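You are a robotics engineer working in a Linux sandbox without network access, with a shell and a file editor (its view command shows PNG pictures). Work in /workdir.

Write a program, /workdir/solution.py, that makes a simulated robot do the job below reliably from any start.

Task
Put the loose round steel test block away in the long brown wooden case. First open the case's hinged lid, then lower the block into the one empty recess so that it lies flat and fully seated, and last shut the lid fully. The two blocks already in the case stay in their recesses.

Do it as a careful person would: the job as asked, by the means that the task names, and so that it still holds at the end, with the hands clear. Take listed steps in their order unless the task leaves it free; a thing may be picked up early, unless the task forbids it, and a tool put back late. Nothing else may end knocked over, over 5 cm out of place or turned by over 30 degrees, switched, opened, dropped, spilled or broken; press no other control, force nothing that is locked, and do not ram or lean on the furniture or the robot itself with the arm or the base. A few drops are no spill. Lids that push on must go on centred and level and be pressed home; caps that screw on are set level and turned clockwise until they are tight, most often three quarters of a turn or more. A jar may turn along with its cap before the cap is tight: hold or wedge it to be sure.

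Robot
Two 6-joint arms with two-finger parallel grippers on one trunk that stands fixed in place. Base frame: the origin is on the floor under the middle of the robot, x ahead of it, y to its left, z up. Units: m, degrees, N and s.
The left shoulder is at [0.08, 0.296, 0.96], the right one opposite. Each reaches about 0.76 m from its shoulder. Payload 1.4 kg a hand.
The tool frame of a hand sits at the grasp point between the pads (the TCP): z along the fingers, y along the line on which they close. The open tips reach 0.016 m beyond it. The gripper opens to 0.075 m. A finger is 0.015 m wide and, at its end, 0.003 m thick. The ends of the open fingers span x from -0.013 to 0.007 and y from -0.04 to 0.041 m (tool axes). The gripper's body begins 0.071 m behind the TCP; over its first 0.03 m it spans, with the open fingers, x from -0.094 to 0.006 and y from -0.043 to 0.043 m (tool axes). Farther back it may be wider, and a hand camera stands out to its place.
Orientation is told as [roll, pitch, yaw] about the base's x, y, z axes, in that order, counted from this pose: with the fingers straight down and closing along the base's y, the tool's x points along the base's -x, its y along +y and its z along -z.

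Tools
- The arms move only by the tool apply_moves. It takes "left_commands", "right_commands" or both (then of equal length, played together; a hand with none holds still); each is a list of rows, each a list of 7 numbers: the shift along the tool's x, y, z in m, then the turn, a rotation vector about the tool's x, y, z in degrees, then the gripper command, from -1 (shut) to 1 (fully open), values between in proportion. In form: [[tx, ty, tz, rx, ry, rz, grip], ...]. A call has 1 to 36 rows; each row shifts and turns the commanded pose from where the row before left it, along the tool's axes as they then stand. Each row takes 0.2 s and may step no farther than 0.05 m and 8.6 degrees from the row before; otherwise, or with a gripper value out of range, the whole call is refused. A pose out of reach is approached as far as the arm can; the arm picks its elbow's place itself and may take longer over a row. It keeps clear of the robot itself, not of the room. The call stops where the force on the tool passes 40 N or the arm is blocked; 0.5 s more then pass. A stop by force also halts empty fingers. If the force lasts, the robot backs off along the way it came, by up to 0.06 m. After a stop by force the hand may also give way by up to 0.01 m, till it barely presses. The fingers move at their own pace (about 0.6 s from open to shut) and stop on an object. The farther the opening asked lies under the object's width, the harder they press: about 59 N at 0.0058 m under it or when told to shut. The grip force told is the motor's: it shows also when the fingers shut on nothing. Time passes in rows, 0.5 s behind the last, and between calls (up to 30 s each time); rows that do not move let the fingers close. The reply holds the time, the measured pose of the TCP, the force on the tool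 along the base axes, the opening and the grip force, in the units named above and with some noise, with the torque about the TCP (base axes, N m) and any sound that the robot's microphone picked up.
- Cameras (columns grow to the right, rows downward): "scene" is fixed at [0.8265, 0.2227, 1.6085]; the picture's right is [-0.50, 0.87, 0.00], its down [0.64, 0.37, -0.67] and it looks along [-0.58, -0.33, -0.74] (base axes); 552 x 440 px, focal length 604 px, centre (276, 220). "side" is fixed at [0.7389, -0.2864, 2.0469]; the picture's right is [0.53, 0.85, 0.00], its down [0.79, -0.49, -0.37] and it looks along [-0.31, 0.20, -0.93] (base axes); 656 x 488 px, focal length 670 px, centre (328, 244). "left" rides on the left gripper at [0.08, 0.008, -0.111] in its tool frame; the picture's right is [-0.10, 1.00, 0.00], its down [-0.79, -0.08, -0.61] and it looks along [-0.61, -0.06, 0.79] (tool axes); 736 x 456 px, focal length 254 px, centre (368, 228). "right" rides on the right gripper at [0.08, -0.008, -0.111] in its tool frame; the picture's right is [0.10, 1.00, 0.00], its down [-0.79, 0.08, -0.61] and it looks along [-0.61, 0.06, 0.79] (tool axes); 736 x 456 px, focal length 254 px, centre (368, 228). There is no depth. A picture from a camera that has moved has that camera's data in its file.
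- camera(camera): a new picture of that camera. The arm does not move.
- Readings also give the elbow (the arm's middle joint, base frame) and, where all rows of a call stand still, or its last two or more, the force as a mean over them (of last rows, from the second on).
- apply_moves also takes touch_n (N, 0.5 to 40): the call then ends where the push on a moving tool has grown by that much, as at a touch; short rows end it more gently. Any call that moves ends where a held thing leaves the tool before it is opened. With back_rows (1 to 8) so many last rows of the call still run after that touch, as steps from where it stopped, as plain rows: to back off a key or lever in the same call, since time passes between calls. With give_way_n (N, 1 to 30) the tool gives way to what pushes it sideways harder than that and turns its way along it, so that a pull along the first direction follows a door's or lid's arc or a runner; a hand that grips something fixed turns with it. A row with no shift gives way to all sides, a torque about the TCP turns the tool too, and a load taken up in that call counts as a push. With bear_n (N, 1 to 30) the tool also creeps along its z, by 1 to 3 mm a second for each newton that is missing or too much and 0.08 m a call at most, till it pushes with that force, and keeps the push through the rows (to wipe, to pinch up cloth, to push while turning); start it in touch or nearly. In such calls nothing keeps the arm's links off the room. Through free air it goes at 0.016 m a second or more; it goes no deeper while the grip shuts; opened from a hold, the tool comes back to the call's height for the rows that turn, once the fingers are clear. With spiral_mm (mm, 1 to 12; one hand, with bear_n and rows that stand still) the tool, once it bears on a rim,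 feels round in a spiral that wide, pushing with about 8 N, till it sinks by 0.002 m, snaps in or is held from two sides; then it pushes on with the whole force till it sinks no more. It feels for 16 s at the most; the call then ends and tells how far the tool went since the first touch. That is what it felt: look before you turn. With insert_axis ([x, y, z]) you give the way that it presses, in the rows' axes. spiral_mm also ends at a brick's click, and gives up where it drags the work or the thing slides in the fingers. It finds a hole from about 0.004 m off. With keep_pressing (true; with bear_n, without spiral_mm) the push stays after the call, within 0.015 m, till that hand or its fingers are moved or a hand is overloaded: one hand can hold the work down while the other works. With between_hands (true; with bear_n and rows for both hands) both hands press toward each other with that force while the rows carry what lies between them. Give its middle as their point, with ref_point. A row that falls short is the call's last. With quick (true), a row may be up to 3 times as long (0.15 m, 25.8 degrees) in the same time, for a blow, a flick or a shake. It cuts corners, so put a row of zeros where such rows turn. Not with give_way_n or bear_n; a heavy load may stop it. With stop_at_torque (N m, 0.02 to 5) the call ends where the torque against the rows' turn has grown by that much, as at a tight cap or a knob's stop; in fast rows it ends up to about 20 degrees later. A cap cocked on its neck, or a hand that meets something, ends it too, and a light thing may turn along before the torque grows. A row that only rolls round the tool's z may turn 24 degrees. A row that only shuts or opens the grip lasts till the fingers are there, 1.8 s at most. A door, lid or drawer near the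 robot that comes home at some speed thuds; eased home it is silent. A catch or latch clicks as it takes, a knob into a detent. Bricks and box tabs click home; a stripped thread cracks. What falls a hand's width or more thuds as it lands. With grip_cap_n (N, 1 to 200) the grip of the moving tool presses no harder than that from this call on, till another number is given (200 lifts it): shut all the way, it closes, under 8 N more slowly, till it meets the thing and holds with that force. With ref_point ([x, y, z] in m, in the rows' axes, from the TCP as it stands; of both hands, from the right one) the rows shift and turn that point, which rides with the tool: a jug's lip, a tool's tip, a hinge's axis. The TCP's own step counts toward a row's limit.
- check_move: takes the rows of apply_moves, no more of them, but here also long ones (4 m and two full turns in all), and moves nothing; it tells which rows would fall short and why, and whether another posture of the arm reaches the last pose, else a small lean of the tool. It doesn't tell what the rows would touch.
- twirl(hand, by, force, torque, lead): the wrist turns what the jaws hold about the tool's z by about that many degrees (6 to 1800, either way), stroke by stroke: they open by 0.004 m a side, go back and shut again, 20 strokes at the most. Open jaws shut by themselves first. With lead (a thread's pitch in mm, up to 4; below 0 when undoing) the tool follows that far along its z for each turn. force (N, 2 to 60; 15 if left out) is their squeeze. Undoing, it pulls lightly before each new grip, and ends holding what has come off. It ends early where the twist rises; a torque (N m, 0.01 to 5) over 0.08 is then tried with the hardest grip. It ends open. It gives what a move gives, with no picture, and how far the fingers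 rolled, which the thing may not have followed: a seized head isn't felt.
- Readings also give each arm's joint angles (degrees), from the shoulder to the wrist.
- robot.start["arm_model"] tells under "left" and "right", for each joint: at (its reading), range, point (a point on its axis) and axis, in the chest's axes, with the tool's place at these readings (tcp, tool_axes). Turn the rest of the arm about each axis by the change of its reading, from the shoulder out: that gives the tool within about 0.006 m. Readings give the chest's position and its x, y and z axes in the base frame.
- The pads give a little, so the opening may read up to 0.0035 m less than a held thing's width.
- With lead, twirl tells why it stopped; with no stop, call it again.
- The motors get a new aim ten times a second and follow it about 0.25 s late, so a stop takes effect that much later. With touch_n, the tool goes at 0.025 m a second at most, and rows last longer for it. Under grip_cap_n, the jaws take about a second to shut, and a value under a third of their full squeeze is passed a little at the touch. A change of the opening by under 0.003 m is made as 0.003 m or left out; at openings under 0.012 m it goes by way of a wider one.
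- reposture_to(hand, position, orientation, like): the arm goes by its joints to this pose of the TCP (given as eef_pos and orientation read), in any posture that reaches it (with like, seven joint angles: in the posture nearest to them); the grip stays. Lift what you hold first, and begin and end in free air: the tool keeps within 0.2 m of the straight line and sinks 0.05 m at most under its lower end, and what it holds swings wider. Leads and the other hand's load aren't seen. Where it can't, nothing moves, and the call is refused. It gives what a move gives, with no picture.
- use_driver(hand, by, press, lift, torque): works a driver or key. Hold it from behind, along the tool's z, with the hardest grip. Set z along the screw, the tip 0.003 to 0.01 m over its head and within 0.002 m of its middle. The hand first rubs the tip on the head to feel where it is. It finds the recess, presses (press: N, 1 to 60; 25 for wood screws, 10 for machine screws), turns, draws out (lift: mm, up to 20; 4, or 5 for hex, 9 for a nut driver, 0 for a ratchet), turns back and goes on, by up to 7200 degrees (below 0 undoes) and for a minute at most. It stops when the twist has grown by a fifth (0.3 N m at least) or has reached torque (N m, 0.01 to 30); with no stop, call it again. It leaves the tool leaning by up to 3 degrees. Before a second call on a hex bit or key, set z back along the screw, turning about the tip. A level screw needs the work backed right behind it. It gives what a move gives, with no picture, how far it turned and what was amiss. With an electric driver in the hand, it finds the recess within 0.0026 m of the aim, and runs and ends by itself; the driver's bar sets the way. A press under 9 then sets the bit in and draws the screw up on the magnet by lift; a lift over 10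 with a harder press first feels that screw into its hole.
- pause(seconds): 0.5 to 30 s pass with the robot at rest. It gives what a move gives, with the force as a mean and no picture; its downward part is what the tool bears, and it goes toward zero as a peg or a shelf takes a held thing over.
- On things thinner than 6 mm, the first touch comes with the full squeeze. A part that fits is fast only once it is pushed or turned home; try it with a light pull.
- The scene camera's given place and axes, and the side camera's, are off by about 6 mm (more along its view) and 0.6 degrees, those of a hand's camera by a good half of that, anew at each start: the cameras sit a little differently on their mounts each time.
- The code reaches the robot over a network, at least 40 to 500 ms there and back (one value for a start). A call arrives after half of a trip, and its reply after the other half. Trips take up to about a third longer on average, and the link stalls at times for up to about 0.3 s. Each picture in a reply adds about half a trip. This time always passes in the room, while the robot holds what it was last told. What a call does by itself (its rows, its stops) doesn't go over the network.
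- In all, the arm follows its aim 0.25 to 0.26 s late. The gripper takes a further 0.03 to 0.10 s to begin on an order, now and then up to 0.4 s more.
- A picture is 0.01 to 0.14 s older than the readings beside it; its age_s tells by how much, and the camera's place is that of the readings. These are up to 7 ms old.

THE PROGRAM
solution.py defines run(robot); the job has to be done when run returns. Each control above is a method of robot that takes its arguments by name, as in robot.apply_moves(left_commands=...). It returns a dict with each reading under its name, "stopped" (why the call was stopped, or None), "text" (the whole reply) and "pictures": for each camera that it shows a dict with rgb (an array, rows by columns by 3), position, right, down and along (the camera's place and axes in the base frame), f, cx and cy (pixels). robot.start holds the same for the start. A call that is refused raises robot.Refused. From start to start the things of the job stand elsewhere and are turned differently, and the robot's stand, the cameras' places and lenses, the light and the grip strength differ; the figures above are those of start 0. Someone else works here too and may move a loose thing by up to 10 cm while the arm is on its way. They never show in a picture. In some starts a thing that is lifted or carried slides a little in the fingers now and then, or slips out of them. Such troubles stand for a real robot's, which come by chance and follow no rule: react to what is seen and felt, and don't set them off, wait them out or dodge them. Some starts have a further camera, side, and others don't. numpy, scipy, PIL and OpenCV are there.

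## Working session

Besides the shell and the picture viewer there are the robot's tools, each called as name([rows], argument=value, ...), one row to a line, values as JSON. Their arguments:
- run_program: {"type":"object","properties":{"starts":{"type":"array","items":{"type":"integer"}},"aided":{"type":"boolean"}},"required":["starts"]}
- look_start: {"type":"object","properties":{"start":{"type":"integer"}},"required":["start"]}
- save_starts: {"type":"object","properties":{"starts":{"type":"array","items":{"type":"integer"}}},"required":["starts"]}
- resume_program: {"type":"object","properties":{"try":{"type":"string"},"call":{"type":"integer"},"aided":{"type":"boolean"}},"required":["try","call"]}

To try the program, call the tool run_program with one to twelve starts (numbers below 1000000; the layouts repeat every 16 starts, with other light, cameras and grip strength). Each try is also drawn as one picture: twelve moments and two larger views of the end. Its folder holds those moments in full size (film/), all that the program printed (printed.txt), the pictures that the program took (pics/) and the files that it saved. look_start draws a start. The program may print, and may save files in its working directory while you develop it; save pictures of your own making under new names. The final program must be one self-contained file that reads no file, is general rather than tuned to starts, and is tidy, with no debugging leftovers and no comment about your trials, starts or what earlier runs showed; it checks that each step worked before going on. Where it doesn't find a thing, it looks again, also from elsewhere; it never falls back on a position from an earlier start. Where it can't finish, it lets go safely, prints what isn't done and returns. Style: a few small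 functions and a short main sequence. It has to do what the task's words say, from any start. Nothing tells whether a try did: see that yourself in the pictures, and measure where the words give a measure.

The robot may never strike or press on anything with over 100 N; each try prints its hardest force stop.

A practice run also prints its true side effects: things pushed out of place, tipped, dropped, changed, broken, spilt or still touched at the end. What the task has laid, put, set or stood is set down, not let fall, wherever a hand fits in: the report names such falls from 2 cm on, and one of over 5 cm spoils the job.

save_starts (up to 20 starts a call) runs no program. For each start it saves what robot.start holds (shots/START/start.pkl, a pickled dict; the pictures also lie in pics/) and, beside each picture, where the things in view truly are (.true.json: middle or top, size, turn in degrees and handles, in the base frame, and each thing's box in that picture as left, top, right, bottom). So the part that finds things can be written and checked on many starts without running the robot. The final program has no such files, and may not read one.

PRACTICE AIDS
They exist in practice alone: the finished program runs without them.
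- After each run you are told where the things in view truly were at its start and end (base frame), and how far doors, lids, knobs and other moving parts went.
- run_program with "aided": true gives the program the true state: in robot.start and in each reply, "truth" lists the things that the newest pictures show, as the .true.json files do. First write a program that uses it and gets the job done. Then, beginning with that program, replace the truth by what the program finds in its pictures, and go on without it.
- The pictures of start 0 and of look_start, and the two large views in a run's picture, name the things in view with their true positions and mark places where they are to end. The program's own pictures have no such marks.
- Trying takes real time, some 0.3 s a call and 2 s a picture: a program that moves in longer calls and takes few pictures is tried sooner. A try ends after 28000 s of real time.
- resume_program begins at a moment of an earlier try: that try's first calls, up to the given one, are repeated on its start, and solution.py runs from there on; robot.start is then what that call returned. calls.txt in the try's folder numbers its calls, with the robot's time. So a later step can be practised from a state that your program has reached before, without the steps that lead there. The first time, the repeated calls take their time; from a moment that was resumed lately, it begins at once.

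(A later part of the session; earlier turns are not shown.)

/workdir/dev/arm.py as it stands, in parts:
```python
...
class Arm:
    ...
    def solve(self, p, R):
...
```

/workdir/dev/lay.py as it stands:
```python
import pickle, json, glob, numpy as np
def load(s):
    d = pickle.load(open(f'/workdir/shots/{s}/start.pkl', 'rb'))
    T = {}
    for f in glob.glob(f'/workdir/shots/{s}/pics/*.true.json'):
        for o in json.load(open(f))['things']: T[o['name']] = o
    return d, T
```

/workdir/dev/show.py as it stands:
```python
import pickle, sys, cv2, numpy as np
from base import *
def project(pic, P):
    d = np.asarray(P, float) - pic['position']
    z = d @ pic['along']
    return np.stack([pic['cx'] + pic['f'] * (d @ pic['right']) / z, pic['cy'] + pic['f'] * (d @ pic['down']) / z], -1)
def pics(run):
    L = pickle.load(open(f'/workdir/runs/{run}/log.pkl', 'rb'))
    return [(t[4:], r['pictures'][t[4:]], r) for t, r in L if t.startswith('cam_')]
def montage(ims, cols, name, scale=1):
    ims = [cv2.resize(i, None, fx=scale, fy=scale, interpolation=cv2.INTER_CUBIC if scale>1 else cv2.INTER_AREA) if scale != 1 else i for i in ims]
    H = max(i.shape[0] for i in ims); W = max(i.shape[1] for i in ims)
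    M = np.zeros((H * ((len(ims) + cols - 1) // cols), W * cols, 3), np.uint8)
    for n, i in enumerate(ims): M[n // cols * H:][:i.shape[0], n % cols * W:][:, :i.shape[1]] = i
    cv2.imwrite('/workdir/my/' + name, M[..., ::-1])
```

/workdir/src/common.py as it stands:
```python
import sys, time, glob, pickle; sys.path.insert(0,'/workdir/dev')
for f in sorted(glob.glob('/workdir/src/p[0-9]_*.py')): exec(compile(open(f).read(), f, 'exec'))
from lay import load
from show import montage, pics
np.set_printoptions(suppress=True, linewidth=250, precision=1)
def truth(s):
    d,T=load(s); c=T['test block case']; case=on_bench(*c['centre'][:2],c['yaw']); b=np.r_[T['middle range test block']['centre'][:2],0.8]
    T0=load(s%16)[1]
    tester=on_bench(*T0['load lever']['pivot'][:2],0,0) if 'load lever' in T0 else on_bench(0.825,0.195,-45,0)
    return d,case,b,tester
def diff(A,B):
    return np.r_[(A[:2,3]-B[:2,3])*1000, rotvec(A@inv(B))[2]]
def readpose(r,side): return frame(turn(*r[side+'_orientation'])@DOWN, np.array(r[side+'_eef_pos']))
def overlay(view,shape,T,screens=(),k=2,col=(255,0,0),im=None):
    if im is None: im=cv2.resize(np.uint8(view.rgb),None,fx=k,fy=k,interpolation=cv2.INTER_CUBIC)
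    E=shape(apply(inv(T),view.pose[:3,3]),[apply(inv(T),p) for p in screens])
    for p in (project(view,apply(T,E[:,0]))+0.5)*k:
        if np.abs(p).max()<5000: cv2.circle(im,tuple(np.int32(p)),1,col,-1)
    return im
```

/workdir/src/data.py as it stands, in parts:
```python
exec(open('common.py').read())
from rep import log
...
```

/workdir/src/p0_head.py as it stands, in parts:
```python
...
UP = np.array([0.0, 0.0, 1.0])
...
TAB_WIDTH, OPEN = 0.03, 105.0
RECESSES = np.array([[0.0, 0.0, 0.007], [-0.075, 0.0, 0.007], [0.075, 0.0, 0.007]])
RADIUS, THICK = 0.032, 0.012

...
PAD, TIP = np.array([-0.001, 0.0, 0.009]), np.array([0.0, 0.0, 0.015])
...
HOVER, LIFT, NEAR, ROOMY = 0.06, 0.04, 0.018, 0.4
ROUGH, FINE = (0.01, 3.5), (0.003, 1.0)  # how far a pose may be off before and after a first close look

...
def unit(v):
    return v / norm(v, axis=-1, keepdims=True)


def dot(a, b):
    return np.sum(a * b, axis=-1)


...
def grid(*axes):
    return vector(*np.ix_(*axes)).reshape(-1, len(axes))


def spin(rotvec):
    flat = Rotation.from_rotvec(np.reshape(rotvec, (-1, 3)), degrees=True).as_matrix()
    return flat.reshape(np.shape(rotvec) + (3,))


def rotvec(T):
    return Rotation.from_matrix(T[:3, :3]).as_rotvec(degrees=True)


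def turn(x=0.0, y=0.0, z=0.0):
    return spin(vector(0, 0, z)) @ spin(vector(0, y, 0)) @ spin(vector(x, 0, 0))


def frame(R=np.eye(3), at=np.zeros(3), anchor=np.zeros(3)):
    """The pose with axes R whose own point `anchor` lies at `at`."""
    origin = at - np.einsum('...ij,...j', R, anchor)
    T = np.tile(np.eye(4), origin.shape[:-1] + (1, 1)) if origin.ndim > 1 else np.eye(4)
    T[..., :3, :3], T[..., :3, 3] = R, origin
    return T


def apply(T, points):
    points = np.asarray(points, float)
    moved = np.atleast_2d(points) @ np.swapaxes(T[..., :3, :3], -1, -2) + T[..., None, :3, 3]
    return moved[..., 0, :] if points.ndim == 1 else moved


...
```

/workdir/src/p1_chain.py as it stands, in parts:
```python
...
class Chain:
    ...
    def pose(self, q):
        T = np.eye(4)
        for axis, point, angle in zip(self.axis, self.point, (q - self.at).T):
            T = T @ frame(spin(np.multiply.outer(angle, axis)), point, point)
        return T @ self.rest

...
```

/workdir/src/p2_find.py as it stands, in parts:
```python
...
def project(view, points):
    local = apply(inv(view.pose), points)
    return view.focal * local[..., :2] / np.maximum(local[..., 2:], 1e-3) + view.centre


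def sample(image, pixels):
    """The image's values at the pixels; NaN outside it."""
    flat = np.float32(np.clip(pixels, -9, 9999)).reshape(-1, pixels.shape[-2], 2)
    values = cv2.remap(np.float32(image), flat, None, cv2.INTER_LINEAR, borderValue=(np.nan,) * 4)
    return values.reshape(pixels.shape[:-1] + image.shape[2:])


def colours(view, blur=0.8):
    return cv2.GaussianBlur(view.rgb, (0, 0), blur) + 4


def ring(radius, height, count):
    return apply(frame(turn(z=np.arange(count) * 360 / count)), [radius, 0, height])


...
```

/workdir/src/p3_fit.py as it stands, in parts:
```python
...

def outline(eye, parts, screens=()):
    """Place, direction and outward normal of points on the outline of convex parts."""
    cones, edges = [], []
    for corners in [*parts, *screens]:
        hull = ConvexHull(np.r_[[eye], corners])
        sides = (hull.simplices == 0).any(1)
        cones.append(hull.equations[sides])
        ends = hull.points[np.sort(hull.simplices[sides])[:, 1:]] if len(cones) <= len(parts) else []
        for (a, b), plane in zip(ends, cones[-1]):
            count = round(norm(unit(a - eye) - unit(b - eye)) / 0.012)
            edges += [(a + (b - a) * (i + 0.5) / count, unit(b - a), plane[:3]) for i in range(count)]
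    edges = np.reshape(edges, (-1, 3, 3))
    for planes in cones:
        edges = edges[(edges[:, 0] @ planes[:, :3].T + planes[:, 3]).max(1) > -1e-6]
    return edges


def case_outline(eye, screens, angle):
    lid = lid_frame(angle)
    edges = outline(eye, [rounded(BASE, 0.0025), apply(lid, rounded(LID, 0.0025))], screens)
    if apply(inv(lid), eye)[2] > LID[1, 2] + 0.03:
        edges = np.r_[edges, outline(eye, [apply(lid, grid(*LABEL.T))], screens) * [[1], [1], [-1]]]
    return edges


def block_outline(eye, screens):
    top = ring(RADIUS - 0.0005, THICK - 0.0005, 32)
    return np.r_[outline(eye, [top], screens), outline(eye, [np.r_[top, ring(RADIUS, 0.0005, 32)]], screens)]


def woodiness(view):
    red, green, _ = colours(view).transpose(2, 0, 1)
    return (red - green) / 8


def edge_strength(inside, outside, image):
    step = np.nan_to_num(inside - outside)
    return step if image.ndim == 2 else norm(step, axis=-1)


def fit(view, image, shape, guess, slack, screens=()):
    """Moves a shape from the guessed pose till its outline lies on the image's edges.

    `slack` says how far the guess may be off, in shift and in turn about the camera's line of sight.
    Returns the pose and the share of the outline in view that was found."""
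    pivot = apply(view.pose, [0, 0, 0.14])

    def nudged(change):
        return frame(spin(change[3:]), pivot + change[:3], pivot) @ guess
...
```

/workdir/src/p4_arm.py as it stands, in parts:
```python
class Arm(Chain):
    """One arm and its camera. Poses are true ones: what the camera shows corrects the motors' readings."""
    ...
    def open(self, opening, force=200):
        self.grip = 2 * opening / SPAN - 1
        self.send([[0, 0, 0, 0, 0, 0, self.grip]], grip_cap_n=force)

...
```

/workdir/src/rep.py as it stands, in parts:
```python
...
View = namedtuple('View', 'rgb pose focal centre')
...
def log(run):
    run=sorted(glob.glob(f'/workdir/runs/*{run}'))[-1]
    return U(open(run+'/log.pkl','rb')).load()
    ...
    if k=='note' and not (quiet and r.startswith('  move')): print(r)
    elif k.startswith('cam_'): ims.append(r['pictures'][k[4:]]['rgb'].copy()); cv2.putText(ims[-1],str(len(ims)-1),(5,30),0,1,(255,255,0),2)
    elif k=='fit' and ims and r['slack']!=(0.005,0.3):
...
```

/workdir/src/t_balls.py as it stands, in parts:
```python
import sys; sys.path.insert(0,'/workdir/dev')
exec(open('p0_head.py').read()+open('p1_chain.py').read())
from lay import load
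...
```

View /workdir/my/rep.png

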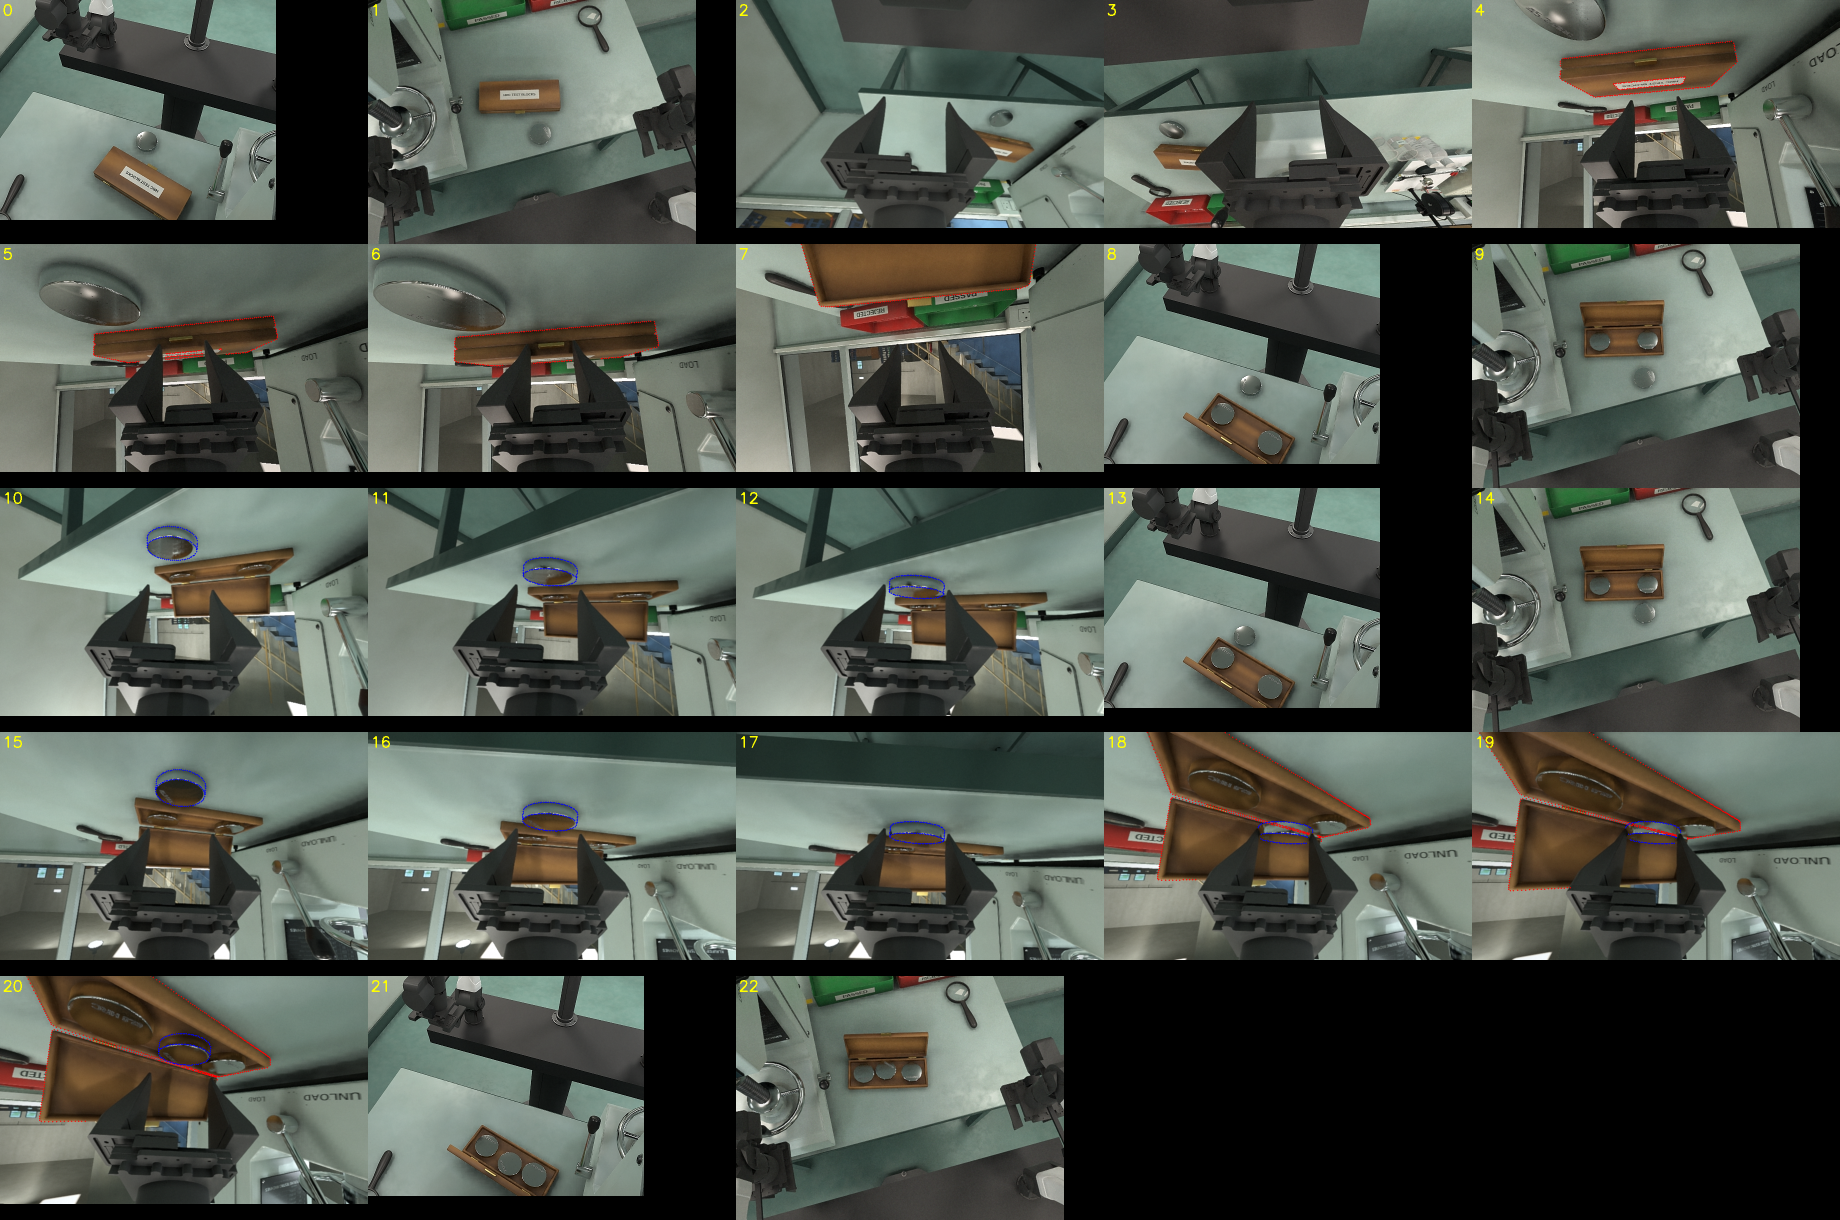

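```bash
cd /workdir/src; cat > zoom.py <<'E'
exec(open('common.py').read())
from rep import log
L=log(sys.argv[1]); sel=list(map(int,sys.argv[2:])); ims=[]; n=-1
for k,r in L:
    if k.startswith('cam_'): n+=1; rgb=r['pictures'][k[4:]]['rgb']
    if k=='fit' and n in sel and r['kind']=='block':
        c=np.int32(r['px'].mean(0)); x0,y0=max(c[0]-90,0),max(c[1]-50,0)
        im=cv2.resize(rgb[y0:y0+100,x0:x0+180],None,fx=4,fy=4,interpolation=cv2.INTER_CUBIC)
        for p in (r['px']-[x0,y0]+.5)*4: cv2.circle(im,tuple(np.int32(p)),1,(0,0,255),-1)
        cv2.putText(im,str(n),(5,30),0,1,(255,255,0),2); ims.append(im)
montage(ims,2,'rep.png',1)
E
python3 zoom.py 018_start3 12 16 17 19
cat > t_m.py <<'E'
exec(open('common.py').read())
from rep import log
L=log(sys.argv[1]); side=sys.argv[2]; n=-1; base=None
class R: pass
r=R(); r.start=L[0][1]; print('lens',np.array(Arm(r,side).lens_errors)*1000)
for k,r in L:
    if k.startswith('cam_'): n+=1
    if k=='apply_moves' and n==int(sys.argv[3]):
        T=readpose(r,side); p=apply(T,PAD); base=p if base is None else base
        print(r['time'],len(r['args'][side+'_commands']),(p-base)*1000,r[side+'_ft_force'],r[side+'_grip_width'])
E
python3 t_m.py 018_start3 right 19
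```

```text
lens [[-4.9 -3.6  3.8]]
120.6 3 [0. 0. 0.] [0.0, 1.3, -0.6] 0.0633
121.7 2 [-0.2  0.5 -4.8] [1.2, -0.1, -1.5] 0.0633
122.8 2 [-0.5 -0.  -6.3] [0.4, -0.7, -0.7] 0.0633
123.9 2 [-0.9 -3.2 -7.7] [0.0, 0.5, -0.6] 0.0633
125.0 2 [ 0.9  0.5 -5.4] [-2.7, -2.0, -1.8] 0.0633
127.0 7 [-0.1  1.2 -8. ] [-0.1, -0.3, -0.4] 0.0633
129.1 5 [ 2.9  2.  -9.5] [-6.4, -5.1, 0.1] 0.0633
131.1 1 [ 2.6  1.6 -9.6] [-0.3, -0.9, -0.4] 0.071
133.0 6 [11.6  6.9 44.2] [-0.2, -0.3, -3.5] 0.071
134.6 4 [-0.8 -2.  25.9] [1.1, 2.2, 2.6] 0.071
```

View /workdir/my/rep.png

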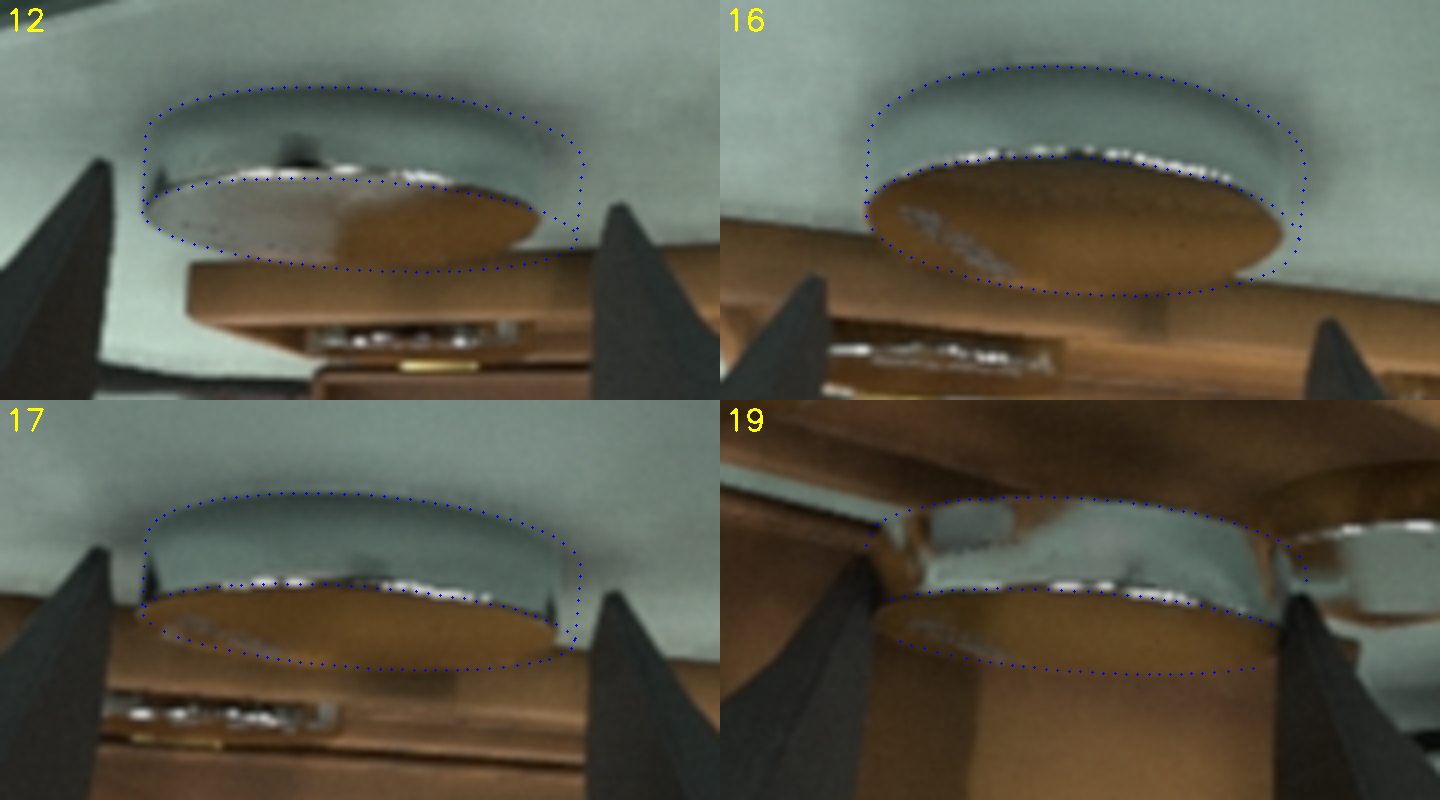

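```bash
cd /workdir/src; cp p3_fit.py ../dev/p3_old.py; python3 - <<'E'
s=open('p3_fit.py').read()
s=s[:s.index('def fit(')]+'''def pixel_outline(view, shape, T, screens):
    """Points of the shape's outline that the picture shows: in its own frame, as pixels, and their normals there."""
    edges = shape(apply(inv(T), view.pose[:3, 3]), [apply(inv(T), part) for part in screens])
    pixels, along, out = (project(view, apply(T, edges[:, 0] + 1e-3 * d)) for d in (0, edges[:, 1], edges[:, 2]))
    normals = unit(along - pixels + 1e-9)[:, ::-1] * [1, -1]
    normals *= np.sign(dot(normals, out - pixels))[:, None]
    seen = ((pixels > 3) & (pixels < np.array(view.rgb.shape[1::-1]) - 4)).all(1)
    return edges[seen, 0], pixels[seen], normals[seen]


def snap(view, image, shape, guess, slack, screens, shift, widths):
    """Draws the outline of the shifted guess onto the nearest edges; returns the pose and the share found."""
    pivot, change, slack = apply(view.pose, [0, 0, 0.14]), np.r_[shift, 0, 0, 0], np.repeat(slack, 3)

    def nudged(by):
        return frame(spin(by[..., 3:]), pivot + by[..., :3], pivot) @ guess

    for width in widths:
        points, pixels, normals = pixel_outline(view, shape, nudged(change), screens)
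        if len(points) < 20:
            return guess, 0.0
        steps = np.arange(-width, width + 0.1, 0.5)
        strength = edge_strength(image, pixels[:, None] + steps[:, None] * normals[:, None], normals[:, None])
        best = (strength * np.exp(-0.5 * (steps / width) ** 2)).argmax(1)[:, None]
        peak = np.take_along_axis(strength, best, 1)
        crest = np.maximum(strength - 0.6 * peak, 1e-9) * (np.abs(steps - steps[best]) <= 2)
        found = dot(pixels, normals) + crest @ steps / crest.sum(1)
        for _ in range(3):
            now, *nearby = dot(project(view, apply(nudged(change + np.eye(7, 6, -1) * slack / 100), points)), normals)
            J = (nearby - now) * 100
            weight = (peak[:, 0] > 1) / (1 + (5 * (found - now) / width) ** 2) ** 2 / (0.6 * width) ** 2
            change = change + slack * np.linalg.solve(J * weight @ J.T + np.eye(6), J * weight @ (found - now) - change / slack)
    return nudged(change), np.mean((peak[:, 0] > 1) & (np.abs(found - now) < 1.3))


def fit(view, image, shape, guess, slack, screens=(), widths=(12, 9, 7, 5, 4, 3, 3)):
    """Moves a shape from the guessed pose till its outline lies on the image's edges, trying several distances.

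    `slack` says how far the guess may be off, in shift and in turn. Returns the pose and the share of the outline found."""
    points, _, normals = pixel_outline(view, shape, guess, screens)
    if len(points) < 20:
        return guess, 0.0
    sideways, results = np.linspace(-2.5, 2.5, 27) * slack[0], []
    for depth in sideways[1::3]:
        shifts = grid(sideways, sideways, [depth]) @ view.pose[:3, :3].T
        pixels = project(view, apply(guess, points) + shifts[:, None])
        support = np.clip(edge_strength(image, pixels, normals * widths[0] / 4), -2, 2.5).sum(1)
        results.append(snap(view, image, shape, guess, slack, screens, shifts[support.argmax()], widths))
    return max(results, key=lambda result: result[1])
'''
s=s.replace('''def edge_strength(inside, outside, image):
    step = np.nan_to_num(inside - outside)
''','''def edge_strength(image, pixels, normals):
    step = np.nan_to_num(sample(image, pixels - normals) - sample(image, pixels + normals))
''')
open('p3_fit.py','w').write(s)
E
cat > fits.py <<'E'
exec(open('common.py').read())
from rep import log
def fits(run):
    out=[]; n=-1
    for k,r in log(run):
        if k.startswith('cam_'): n+=1; rgb=np.float32(r['pictures'][k[4:]]['rgb'])
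        if k=='fit' and r['slack']!=(0.005,0.3): r['n']=n; r['view']=View(rgb,*r['view'][1:]); r['run']=run; out.append(r)
    return out
def crop(r,T,txt,k=3):
    px=pixel_outline(r['view'],block_outline,T,r['screens'])[1]
    c=np.int32(px.mean(0)); x0,y0=max(c[0]-75,0),max(c[1]-45,0)
    im=cv2.resize(np.uint8(r['view'].rgb[y0:y0+90,x0:x0+150]),None,fx=k,fy=k,interpolation=cv2.INTER_CUBIC)
    for p in (px-[x0,y0]+.5)*k: cv2.circle(im,tuple(np.int32(p)),1,(0,0,255),-1)
    cv2.putText(im,txt,(5,20),0,.6,(255,255,0),2); return im
E
cat > t_m.py <<'E'
exec(open('fits.py').read())
ims=[]
for run in ('017_start1','017_start7','018_start2','018_start3','018_start5','018_start9','018_start13'):
    F=fits(run); cn={r['n'] for r in F if r['kind']=='case'}
    for r in F:
        if r['kind']=='block' and r['n'] not in cn and r['share']>0.4:
            t=time.time(); v=r['view']; T,q=fit(v,np.log(colours(v))/0.1,block_outline,r['T'],(0.008,2),r['screens'],(6,4,3,3))
            d=lambda T:norm(T[:3,3]-v.pose[:3,3])*1000
            ims.append(crop(r,T,f"{run[9:]}#{r['n']} {r['share']:.2f}>{q:.2f} {d(T)-d(r['T']):+.1f}"))
print(time.time()-t,len(ims)); montage(ims[:20],4,'rep.png',1)
E
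python3 t_m.py
```

```text
0.34677648544311523 29
```

View /workdir/my/rep.png

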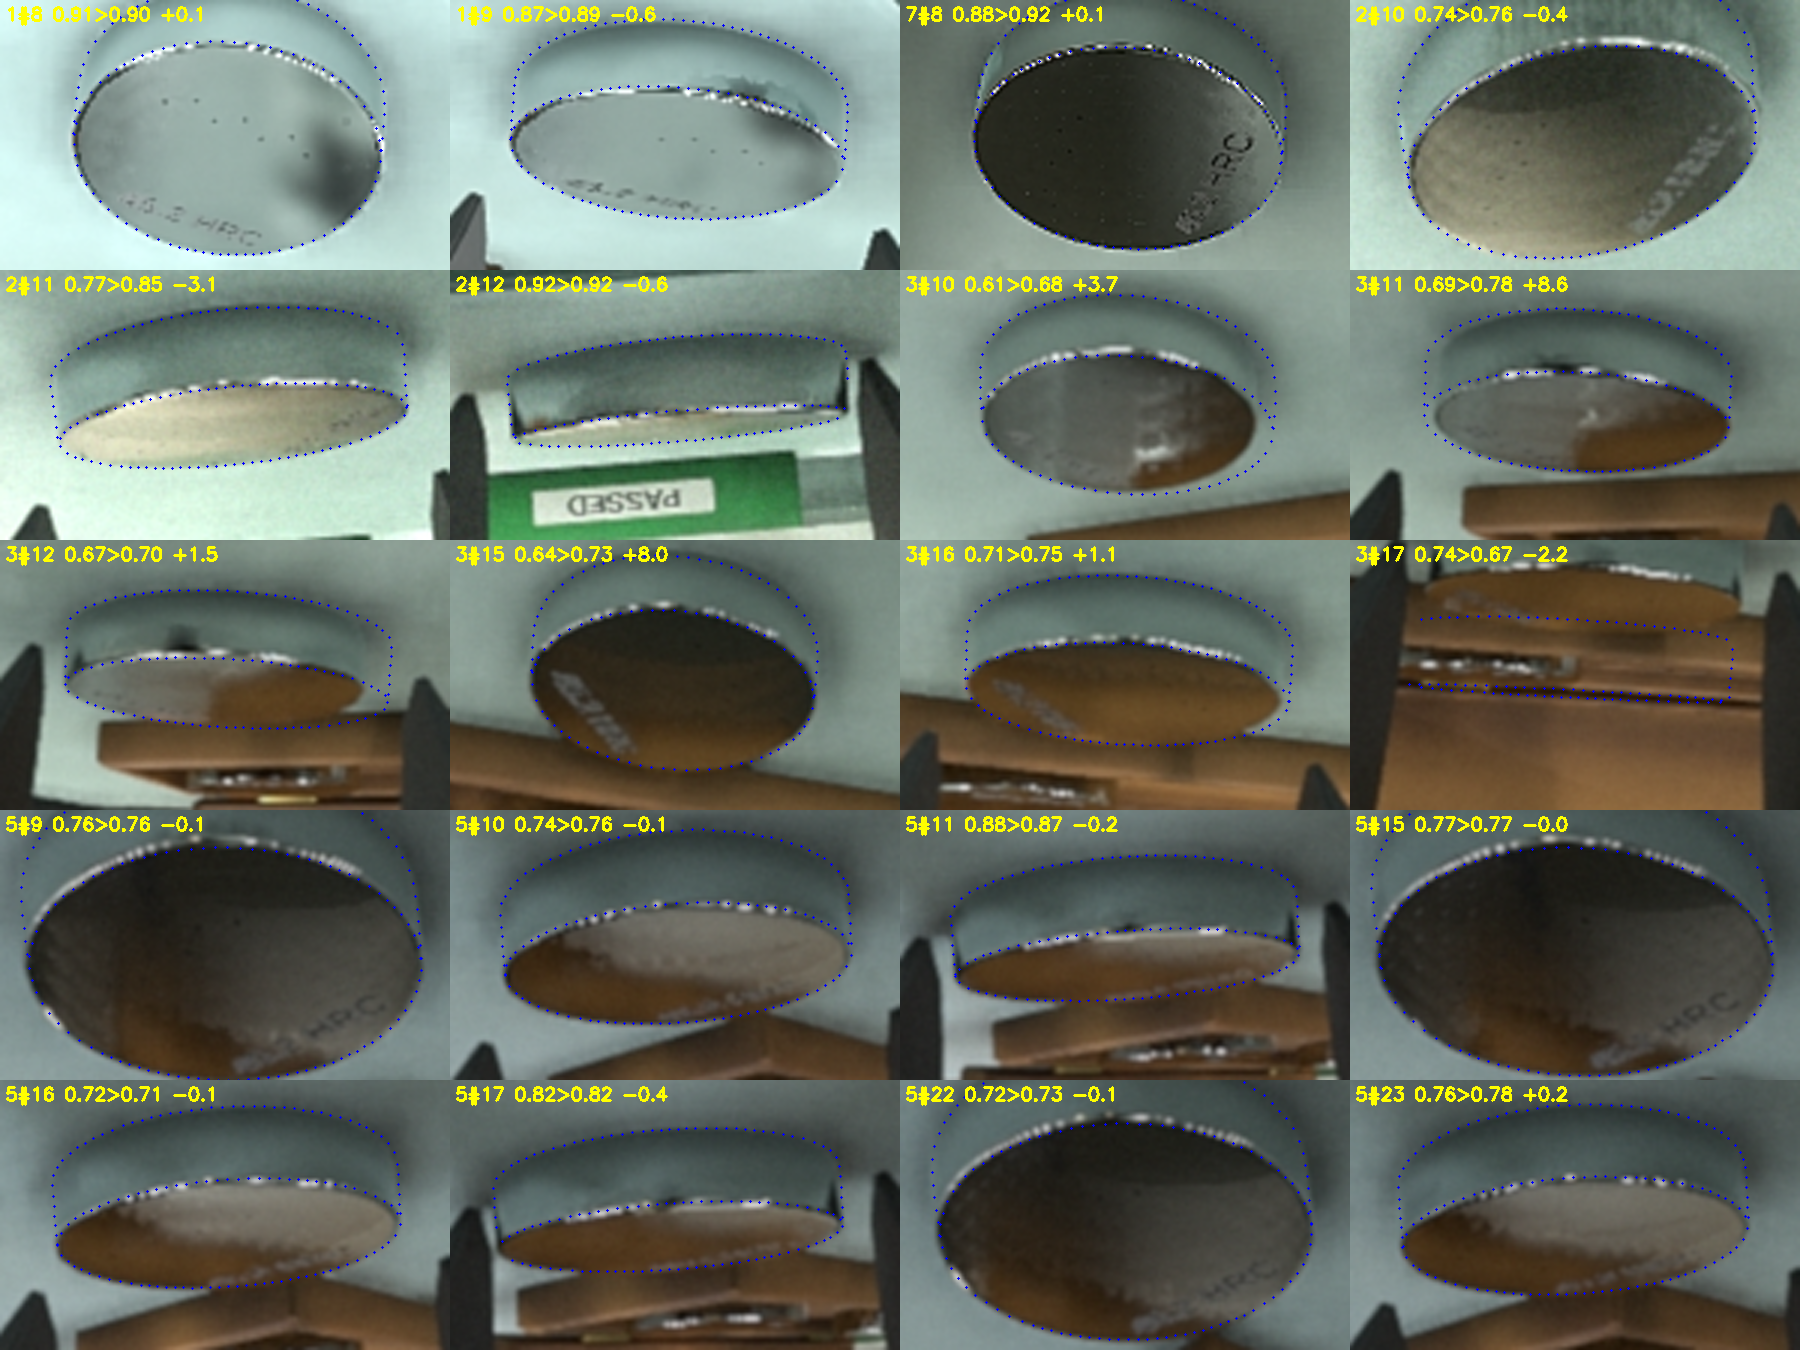

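```bash
cd /workdir/src; python3 - <<'E'
s=open('p3_fit.py').read()
s=s.replace('''def outline(eye, parts, screens=()):
    """Place, direction and outward normal of points on the outline of convex parts."""
    cones, edges = [], []
''','''def outline(eye, parts, screens, marks=()):
    """Place, direction and outward normal of points on the outline of convex parts, and of marks, unless hidden."""
    cones, edges = [], list(marks)
''')
a=s.index('def block_outline'); b=s.index('def woodiness')
s=s[:a]+'''def block_outline(eye, screens):
    out = ring(1, 0, 96)
    return outline(eye, [], screens, np.stack([FACE * out + THICK * UP, np.cross(UP, out), out], 1))


'''+s[b:]
open('p3_fit.py','w').write(s)
s=open('p0_head.py').read()
s=s.replace("RADIUS, THICK = 0.032, 0.012","RADIUS, FACE, THICK = 0.032, 0.031, 0.012")
open('p0_head.py','w').write(s)
E
cat > t_m.py <<'E'
exec(open('fits.py').read())
ims=[]
for run in ('017_start1','017_start7','018_start2','018_start3','018_start5','018_start9','018_start13'):
    F=fits(run); cn={r['n'] for r in F if r['kind']=='case'}; d0,case,b,_=truth(int(run[9:])); out=[]
    for r in F:
        if r['kind']=='block' and r['n'] not in cn and r['share']>0.4:
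            v=r['view']; el=np.degrees(np.arcsin(unit(v.pose[:3,3]-r['T'][:3,3])[2]))
            if el<19.5 and r['slack']==FINE: continue
            T,q=fit(v,np.log(colours(v))/0.1,block_outline,r['guess'] if r['slack']==ROUGH else r['T'],ROUGH if r['slack']==ROUGH else (0.006,2),r['screens'],(6,4,3,3))
            d=lambda T:norm(T[:3,3]-v.pose[:3,3])*1000
            txt=f"{run[9:]}#{r['n']} {q:.2f} {d(T)-d(r['T']):+.1f}"
            est=[x['guess'] for x in F if x['kind']=='case'][-1]; est=case@frame(at=(r['guess'][:3,3]-b)@case[:3,:3]) if 0 else est
            C,qc=fit(v,woodiness(v),lambda *a:case_outline(*a,OPEN),T@inv(r['guess'])@est,ROUGH,r['screens'])
            p=apply(case@inv(C),T[:3,3])-b
            if qc>0.6 and r['n']<13: txt+=f" e{np.dot(p,unit(T[:3,3]-v.pose[:3,3]))*1000:.1f} z{p[2]*1000:.1f}"
            ims.append(crop(r,T,txt,2)); out.append(txt)
    print(out)
montage(ims[:24],6,'rep.png',1)
E
python3 t_m.py
```

```text
['1#8 0.92 -2.0 e-0.7 z0.8', '1#9 0.96 -1.1 e0.6 z0.4']
['7#8 0.96 -1.6']
['2#10 0.97 -0.0 e-7.4 z1.8']
['3#10 0.70 -0.4 e-18.8 z7.1', '3#11 0.71 +2.4 e-13.1 z2.3', '3#15 0.99 +6.7', '3#16 0.95 +5.1']
['5#9 0.97 -1.4 e-4.8 z1.0', '5#10 0.90 -0.8', '5#15 0.98 -1.5', '5#16 0.83 -0.8', '5#22 0.96 -1.4', '5#23 0.90 -0.2']
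['9#19 0.91 -0.7', '9#20 0.95 -0.6', '9#21 0.91 -0.9']
['13#15 0.80 +0.6', '13#19 0.85 -1.8', '13#20 0.59 -1.3', '13#24 0.97 -0.6']
```

View /workdir/my/rep.png

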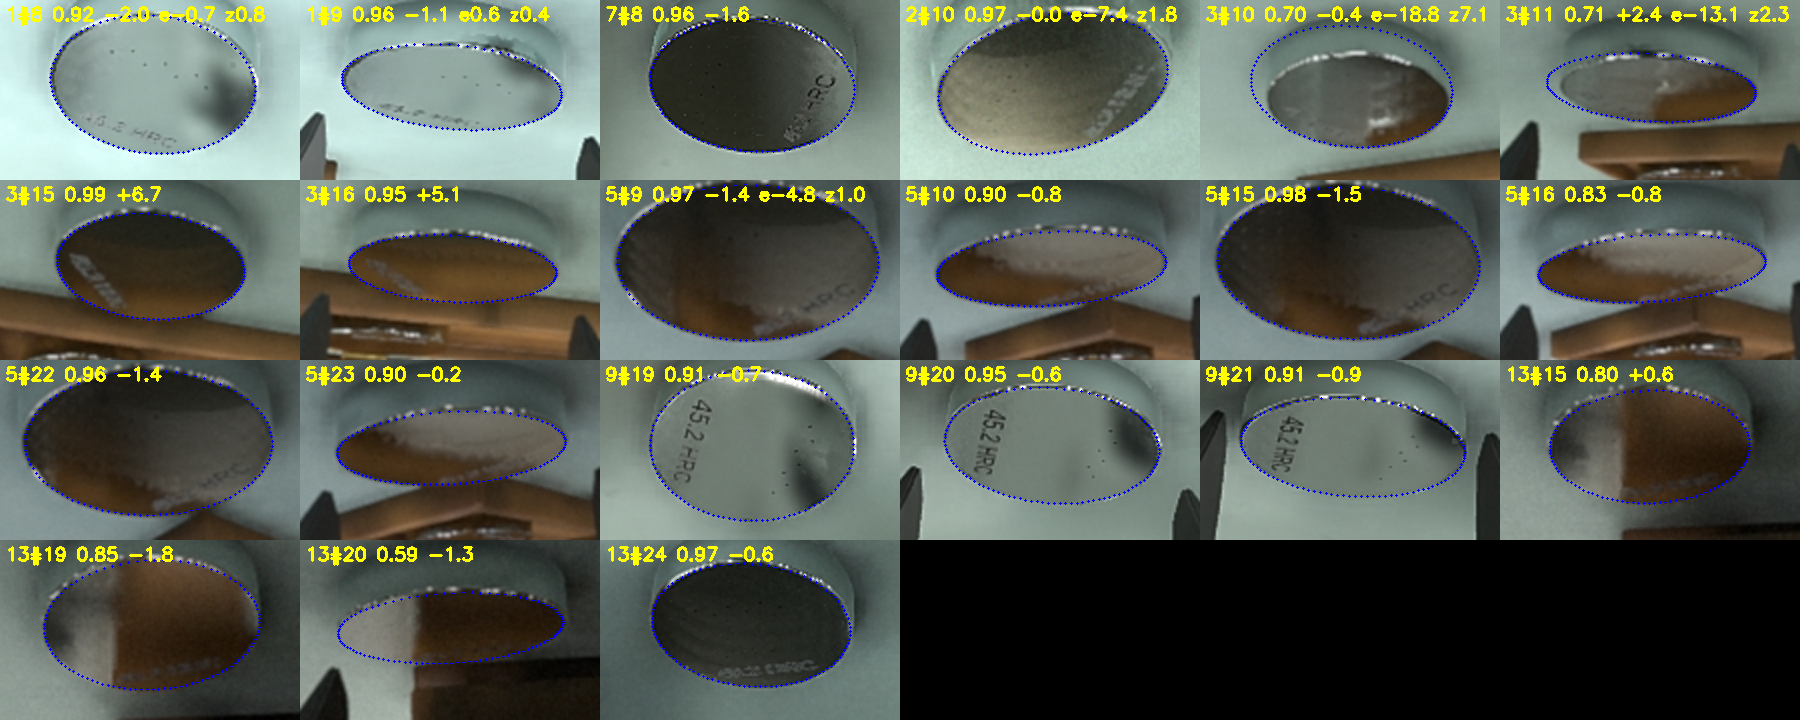

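```bash
cd /workdir/src; python3 - <<'E'
s=open('p3_fit.py').read()
a=s.index('def snap('); 
s=s[:a]+'''def nudged(view, T, change):
    """T shifted and turned, along the camera's axes, about a point near the fingertips."""
    pivot = np.array([0, 0, 0.14])
    return view.pose @ frame(spin(change[..., 3:]), pivot + change[..., :3], pivot) @ inv(view.pose) @ T


def snap(view, image, shape, guess, slack, screens, change):
    """Draws the outline of the nudged guess onto the nearest edges; returns the pose and the share found."""
    for width in (9, 6, 4, 3, 3):
        points, pixels, normals = pixel_outline(view, shape, nudged(view, guess, change), screens)
        if len(points) < 20:
            return guess, 0.0
        steps = np.arange(-width, width + 0.1, 0.5)
        strength = edge_strength(image, pixels[:, None] + steps[:, None] * normals[:, None], normals[:, None])
        best = (strength * np.exp(-2 * (steps / width) ** 2)).argmax(1)[:, None]
        peak = np.take_along_axis(strength, best, 1)
        crest = np.maximum(strength - 0.6 * peak, 1e-9) * (np.abs(steps - steps[best]) <= 2)
        found = dot(pixels, normals) + crest @ steps / crest.sum(1)
        for _ in range(3):
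            poses = nudged(view, guess, change + np.eye(7, 6, -1) * slack / 100)
            now, *nearby = dot(project(view, apply(poses, points)), normals)
            J = (nearby - now) * 100
            weight = (peak[:, 0] > 0.7) / (1 + (5 * (found - now) / width) ** 2) ** 2 / (0.5 * width) ** 2
            change = change + slack * np.linalg.solve(J * weight @ J.T + np.eye(6), J * weight @ (found - now) - change / slack)
    return nudged(view, guess, change), np.mean(np.clip(peak[:, 0] - 0.3, 0, 1) * (np.abs(found - now) < 1.3))


def fit(view, image, shape, guess, slack, screens=()):
    """Moves a shape from the guessed pose till its outline lies on the image's edges.

    `slack` says how far the guess may be off, in shift and in turn. Returns the pose and the share of the outline found."""
    points, _, normals = pixel_outline(view, shape, guess, screens)
    if len(points) < 20:
        return guess, 0.0
    some, slack, sideways, starts = slice(0, None, len(points) // 100 + 1), np.repeat(slack, 3), np.linspace(-2.5, 2.5, 29), []
    for depth, tilt in grid(np.linspace(-2.4, 2.4, 9), np.linspace(-2, 2, 5)):
        changes = grid(sideways, sideways, [depth], [tilt], [0], [0]) * slack
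        pixels = project(view, apply(nudged(view, guess, changes), points[some]))
        support = np.clip(edge_strength(image, pixels, 2 * normals[some]), -2, 3).sum(1)
        starts.append((support.max(), changes[support.argmax()]))
    starts.sort(key=lambda start: start[0])
    return max((snap(view, image, shape, guess, slack, screens, change) for _, change in starts[-6:]), key=lambda end: end[1])
'''
open('p3_fit.py','w').write(s)
s=open('t_m.py').read().replace(",(6,4,3,3))",")")
open('t_m.py','w').write(s)
E
sed -i 's/ROUGH, FINE = (0.01, 3.5), (0.003, 1.0)/ROUGH, FINE = (0.012, 3.5), (0.004, 1.2)/' p0_head.py; sed -i "s/r\['slack'\]==ROUGH/r['slack'][0]>0.008/g; s/r\['slack'\]==FINE/r['slack'][0]<0.008/" t_m.py
cat > t_m2.py <<'E'
exec(open('fits.py').read())
res=[]
for run in ('017_start1','018_start2','018_start3','018_start5','018_start9'):
    for r in fits(run):
        if r['kind']=='case' and r['share']>0.55:
            v=r['view']; t=time.time(); sl=ROUGH if r['slack'][0]>0.008 else FINE; best=None
            ang=max((0,OPEN),key=lambda a:-np.min(norm(pixel_outline(v,lambda *x:case_outline(*x,a),r['T'],r['screens'])[1][:,None]-r['px'],axis=-1),axis=0).mean())
            T,q=fit(v,woodiness(v),lambda *a:case_outline(*a,ang),r['guess'],sl,r['screens'])
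            p=apply(v.pose,[0,0,0.14]); res.append([q,q-r['share'],norm(apply(T@inv(r['T']),p)-p)*1000,norm(rotvec(T@inv(r['T']))),(time.time()-t)/2])
            if res[-1][2]>2: print(run,r['n'],ang,np.round(res[-1],2).tolist())
np.set_printoptions(precision=2); print(len(res),np.percentile(res,[0,50,100],axis=0))
E
(python3 t_m.py > o1.txt 2>&1 &  python3 t_m2.py > o2.txt 2>&1; wait); cat o1.txt o2.txt
```

```text
['1#8 0.94 -1.8 e-0.2 z0.4', '1#9 0.96 -1.1 e-0.5 z1.4']
['7#8 0.95 -1.7']
['2#10 0.94 -1.1 e-7.6 z2.1']
['3#10 1.00 +16.3 e-2.5 z1.3', '3#11 0.71 +3.6 e-12.5 z3.2', '3#15 0.99 +7.2', '3#16 0.96 +5.3']
['5#9 0.96 -1.5 e-4.7 z1.0', '5#10 0.96 -0.8', '5#15 0.98 -1.6', '5#16 0.90 -1.0', '5#22 0.96 -1.5', '5#23 0.93 -0.3']
['9#19 0.92 -0.8', '9#20 0.95 -0.8', '9#21 0.95 -1.0']
['13#15 0.87 +1.0', '13#19 0.89 -1.9', '13#20 0.71 -1.9', '13#24 0.97 -0.6']
Traceback (most recent call last):
  File "/workdir/src/t_m2.py", line 7, in <module>
    ang=max((0,OPEN),key=lambda a:-np.min(norm(pixel_outline(v,lambda *x:case_outline(*x,a),r['T'],r['screens'])[1][:,None]-r['px'],axis=-1),axis=0).mean())
  File "/workdir/src/t_m2.py", line 7, in <lambda>
    ang=max((0,OPEN),key=lambda a:-np.min(norm(pixel_outline(v,lambda *x:case_outline(*x,a),r['T'],r['screens'])[1][:,None]-r['px'],axis=-1),axis=0).mean())
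                                   ~~~~~~^^^^^^^^^^^^^^^^^^^^^^^^^^^^^^^^^^^^^^^^^^^^^^^^^^^^^^^^^^^^^^^^^^^^^^^^^^^^^^^^^^^^^^^^^^^^^^^^^^^^^^^^^^^
ValueError: zero-size array to reduction operation minimum which has no identity
```

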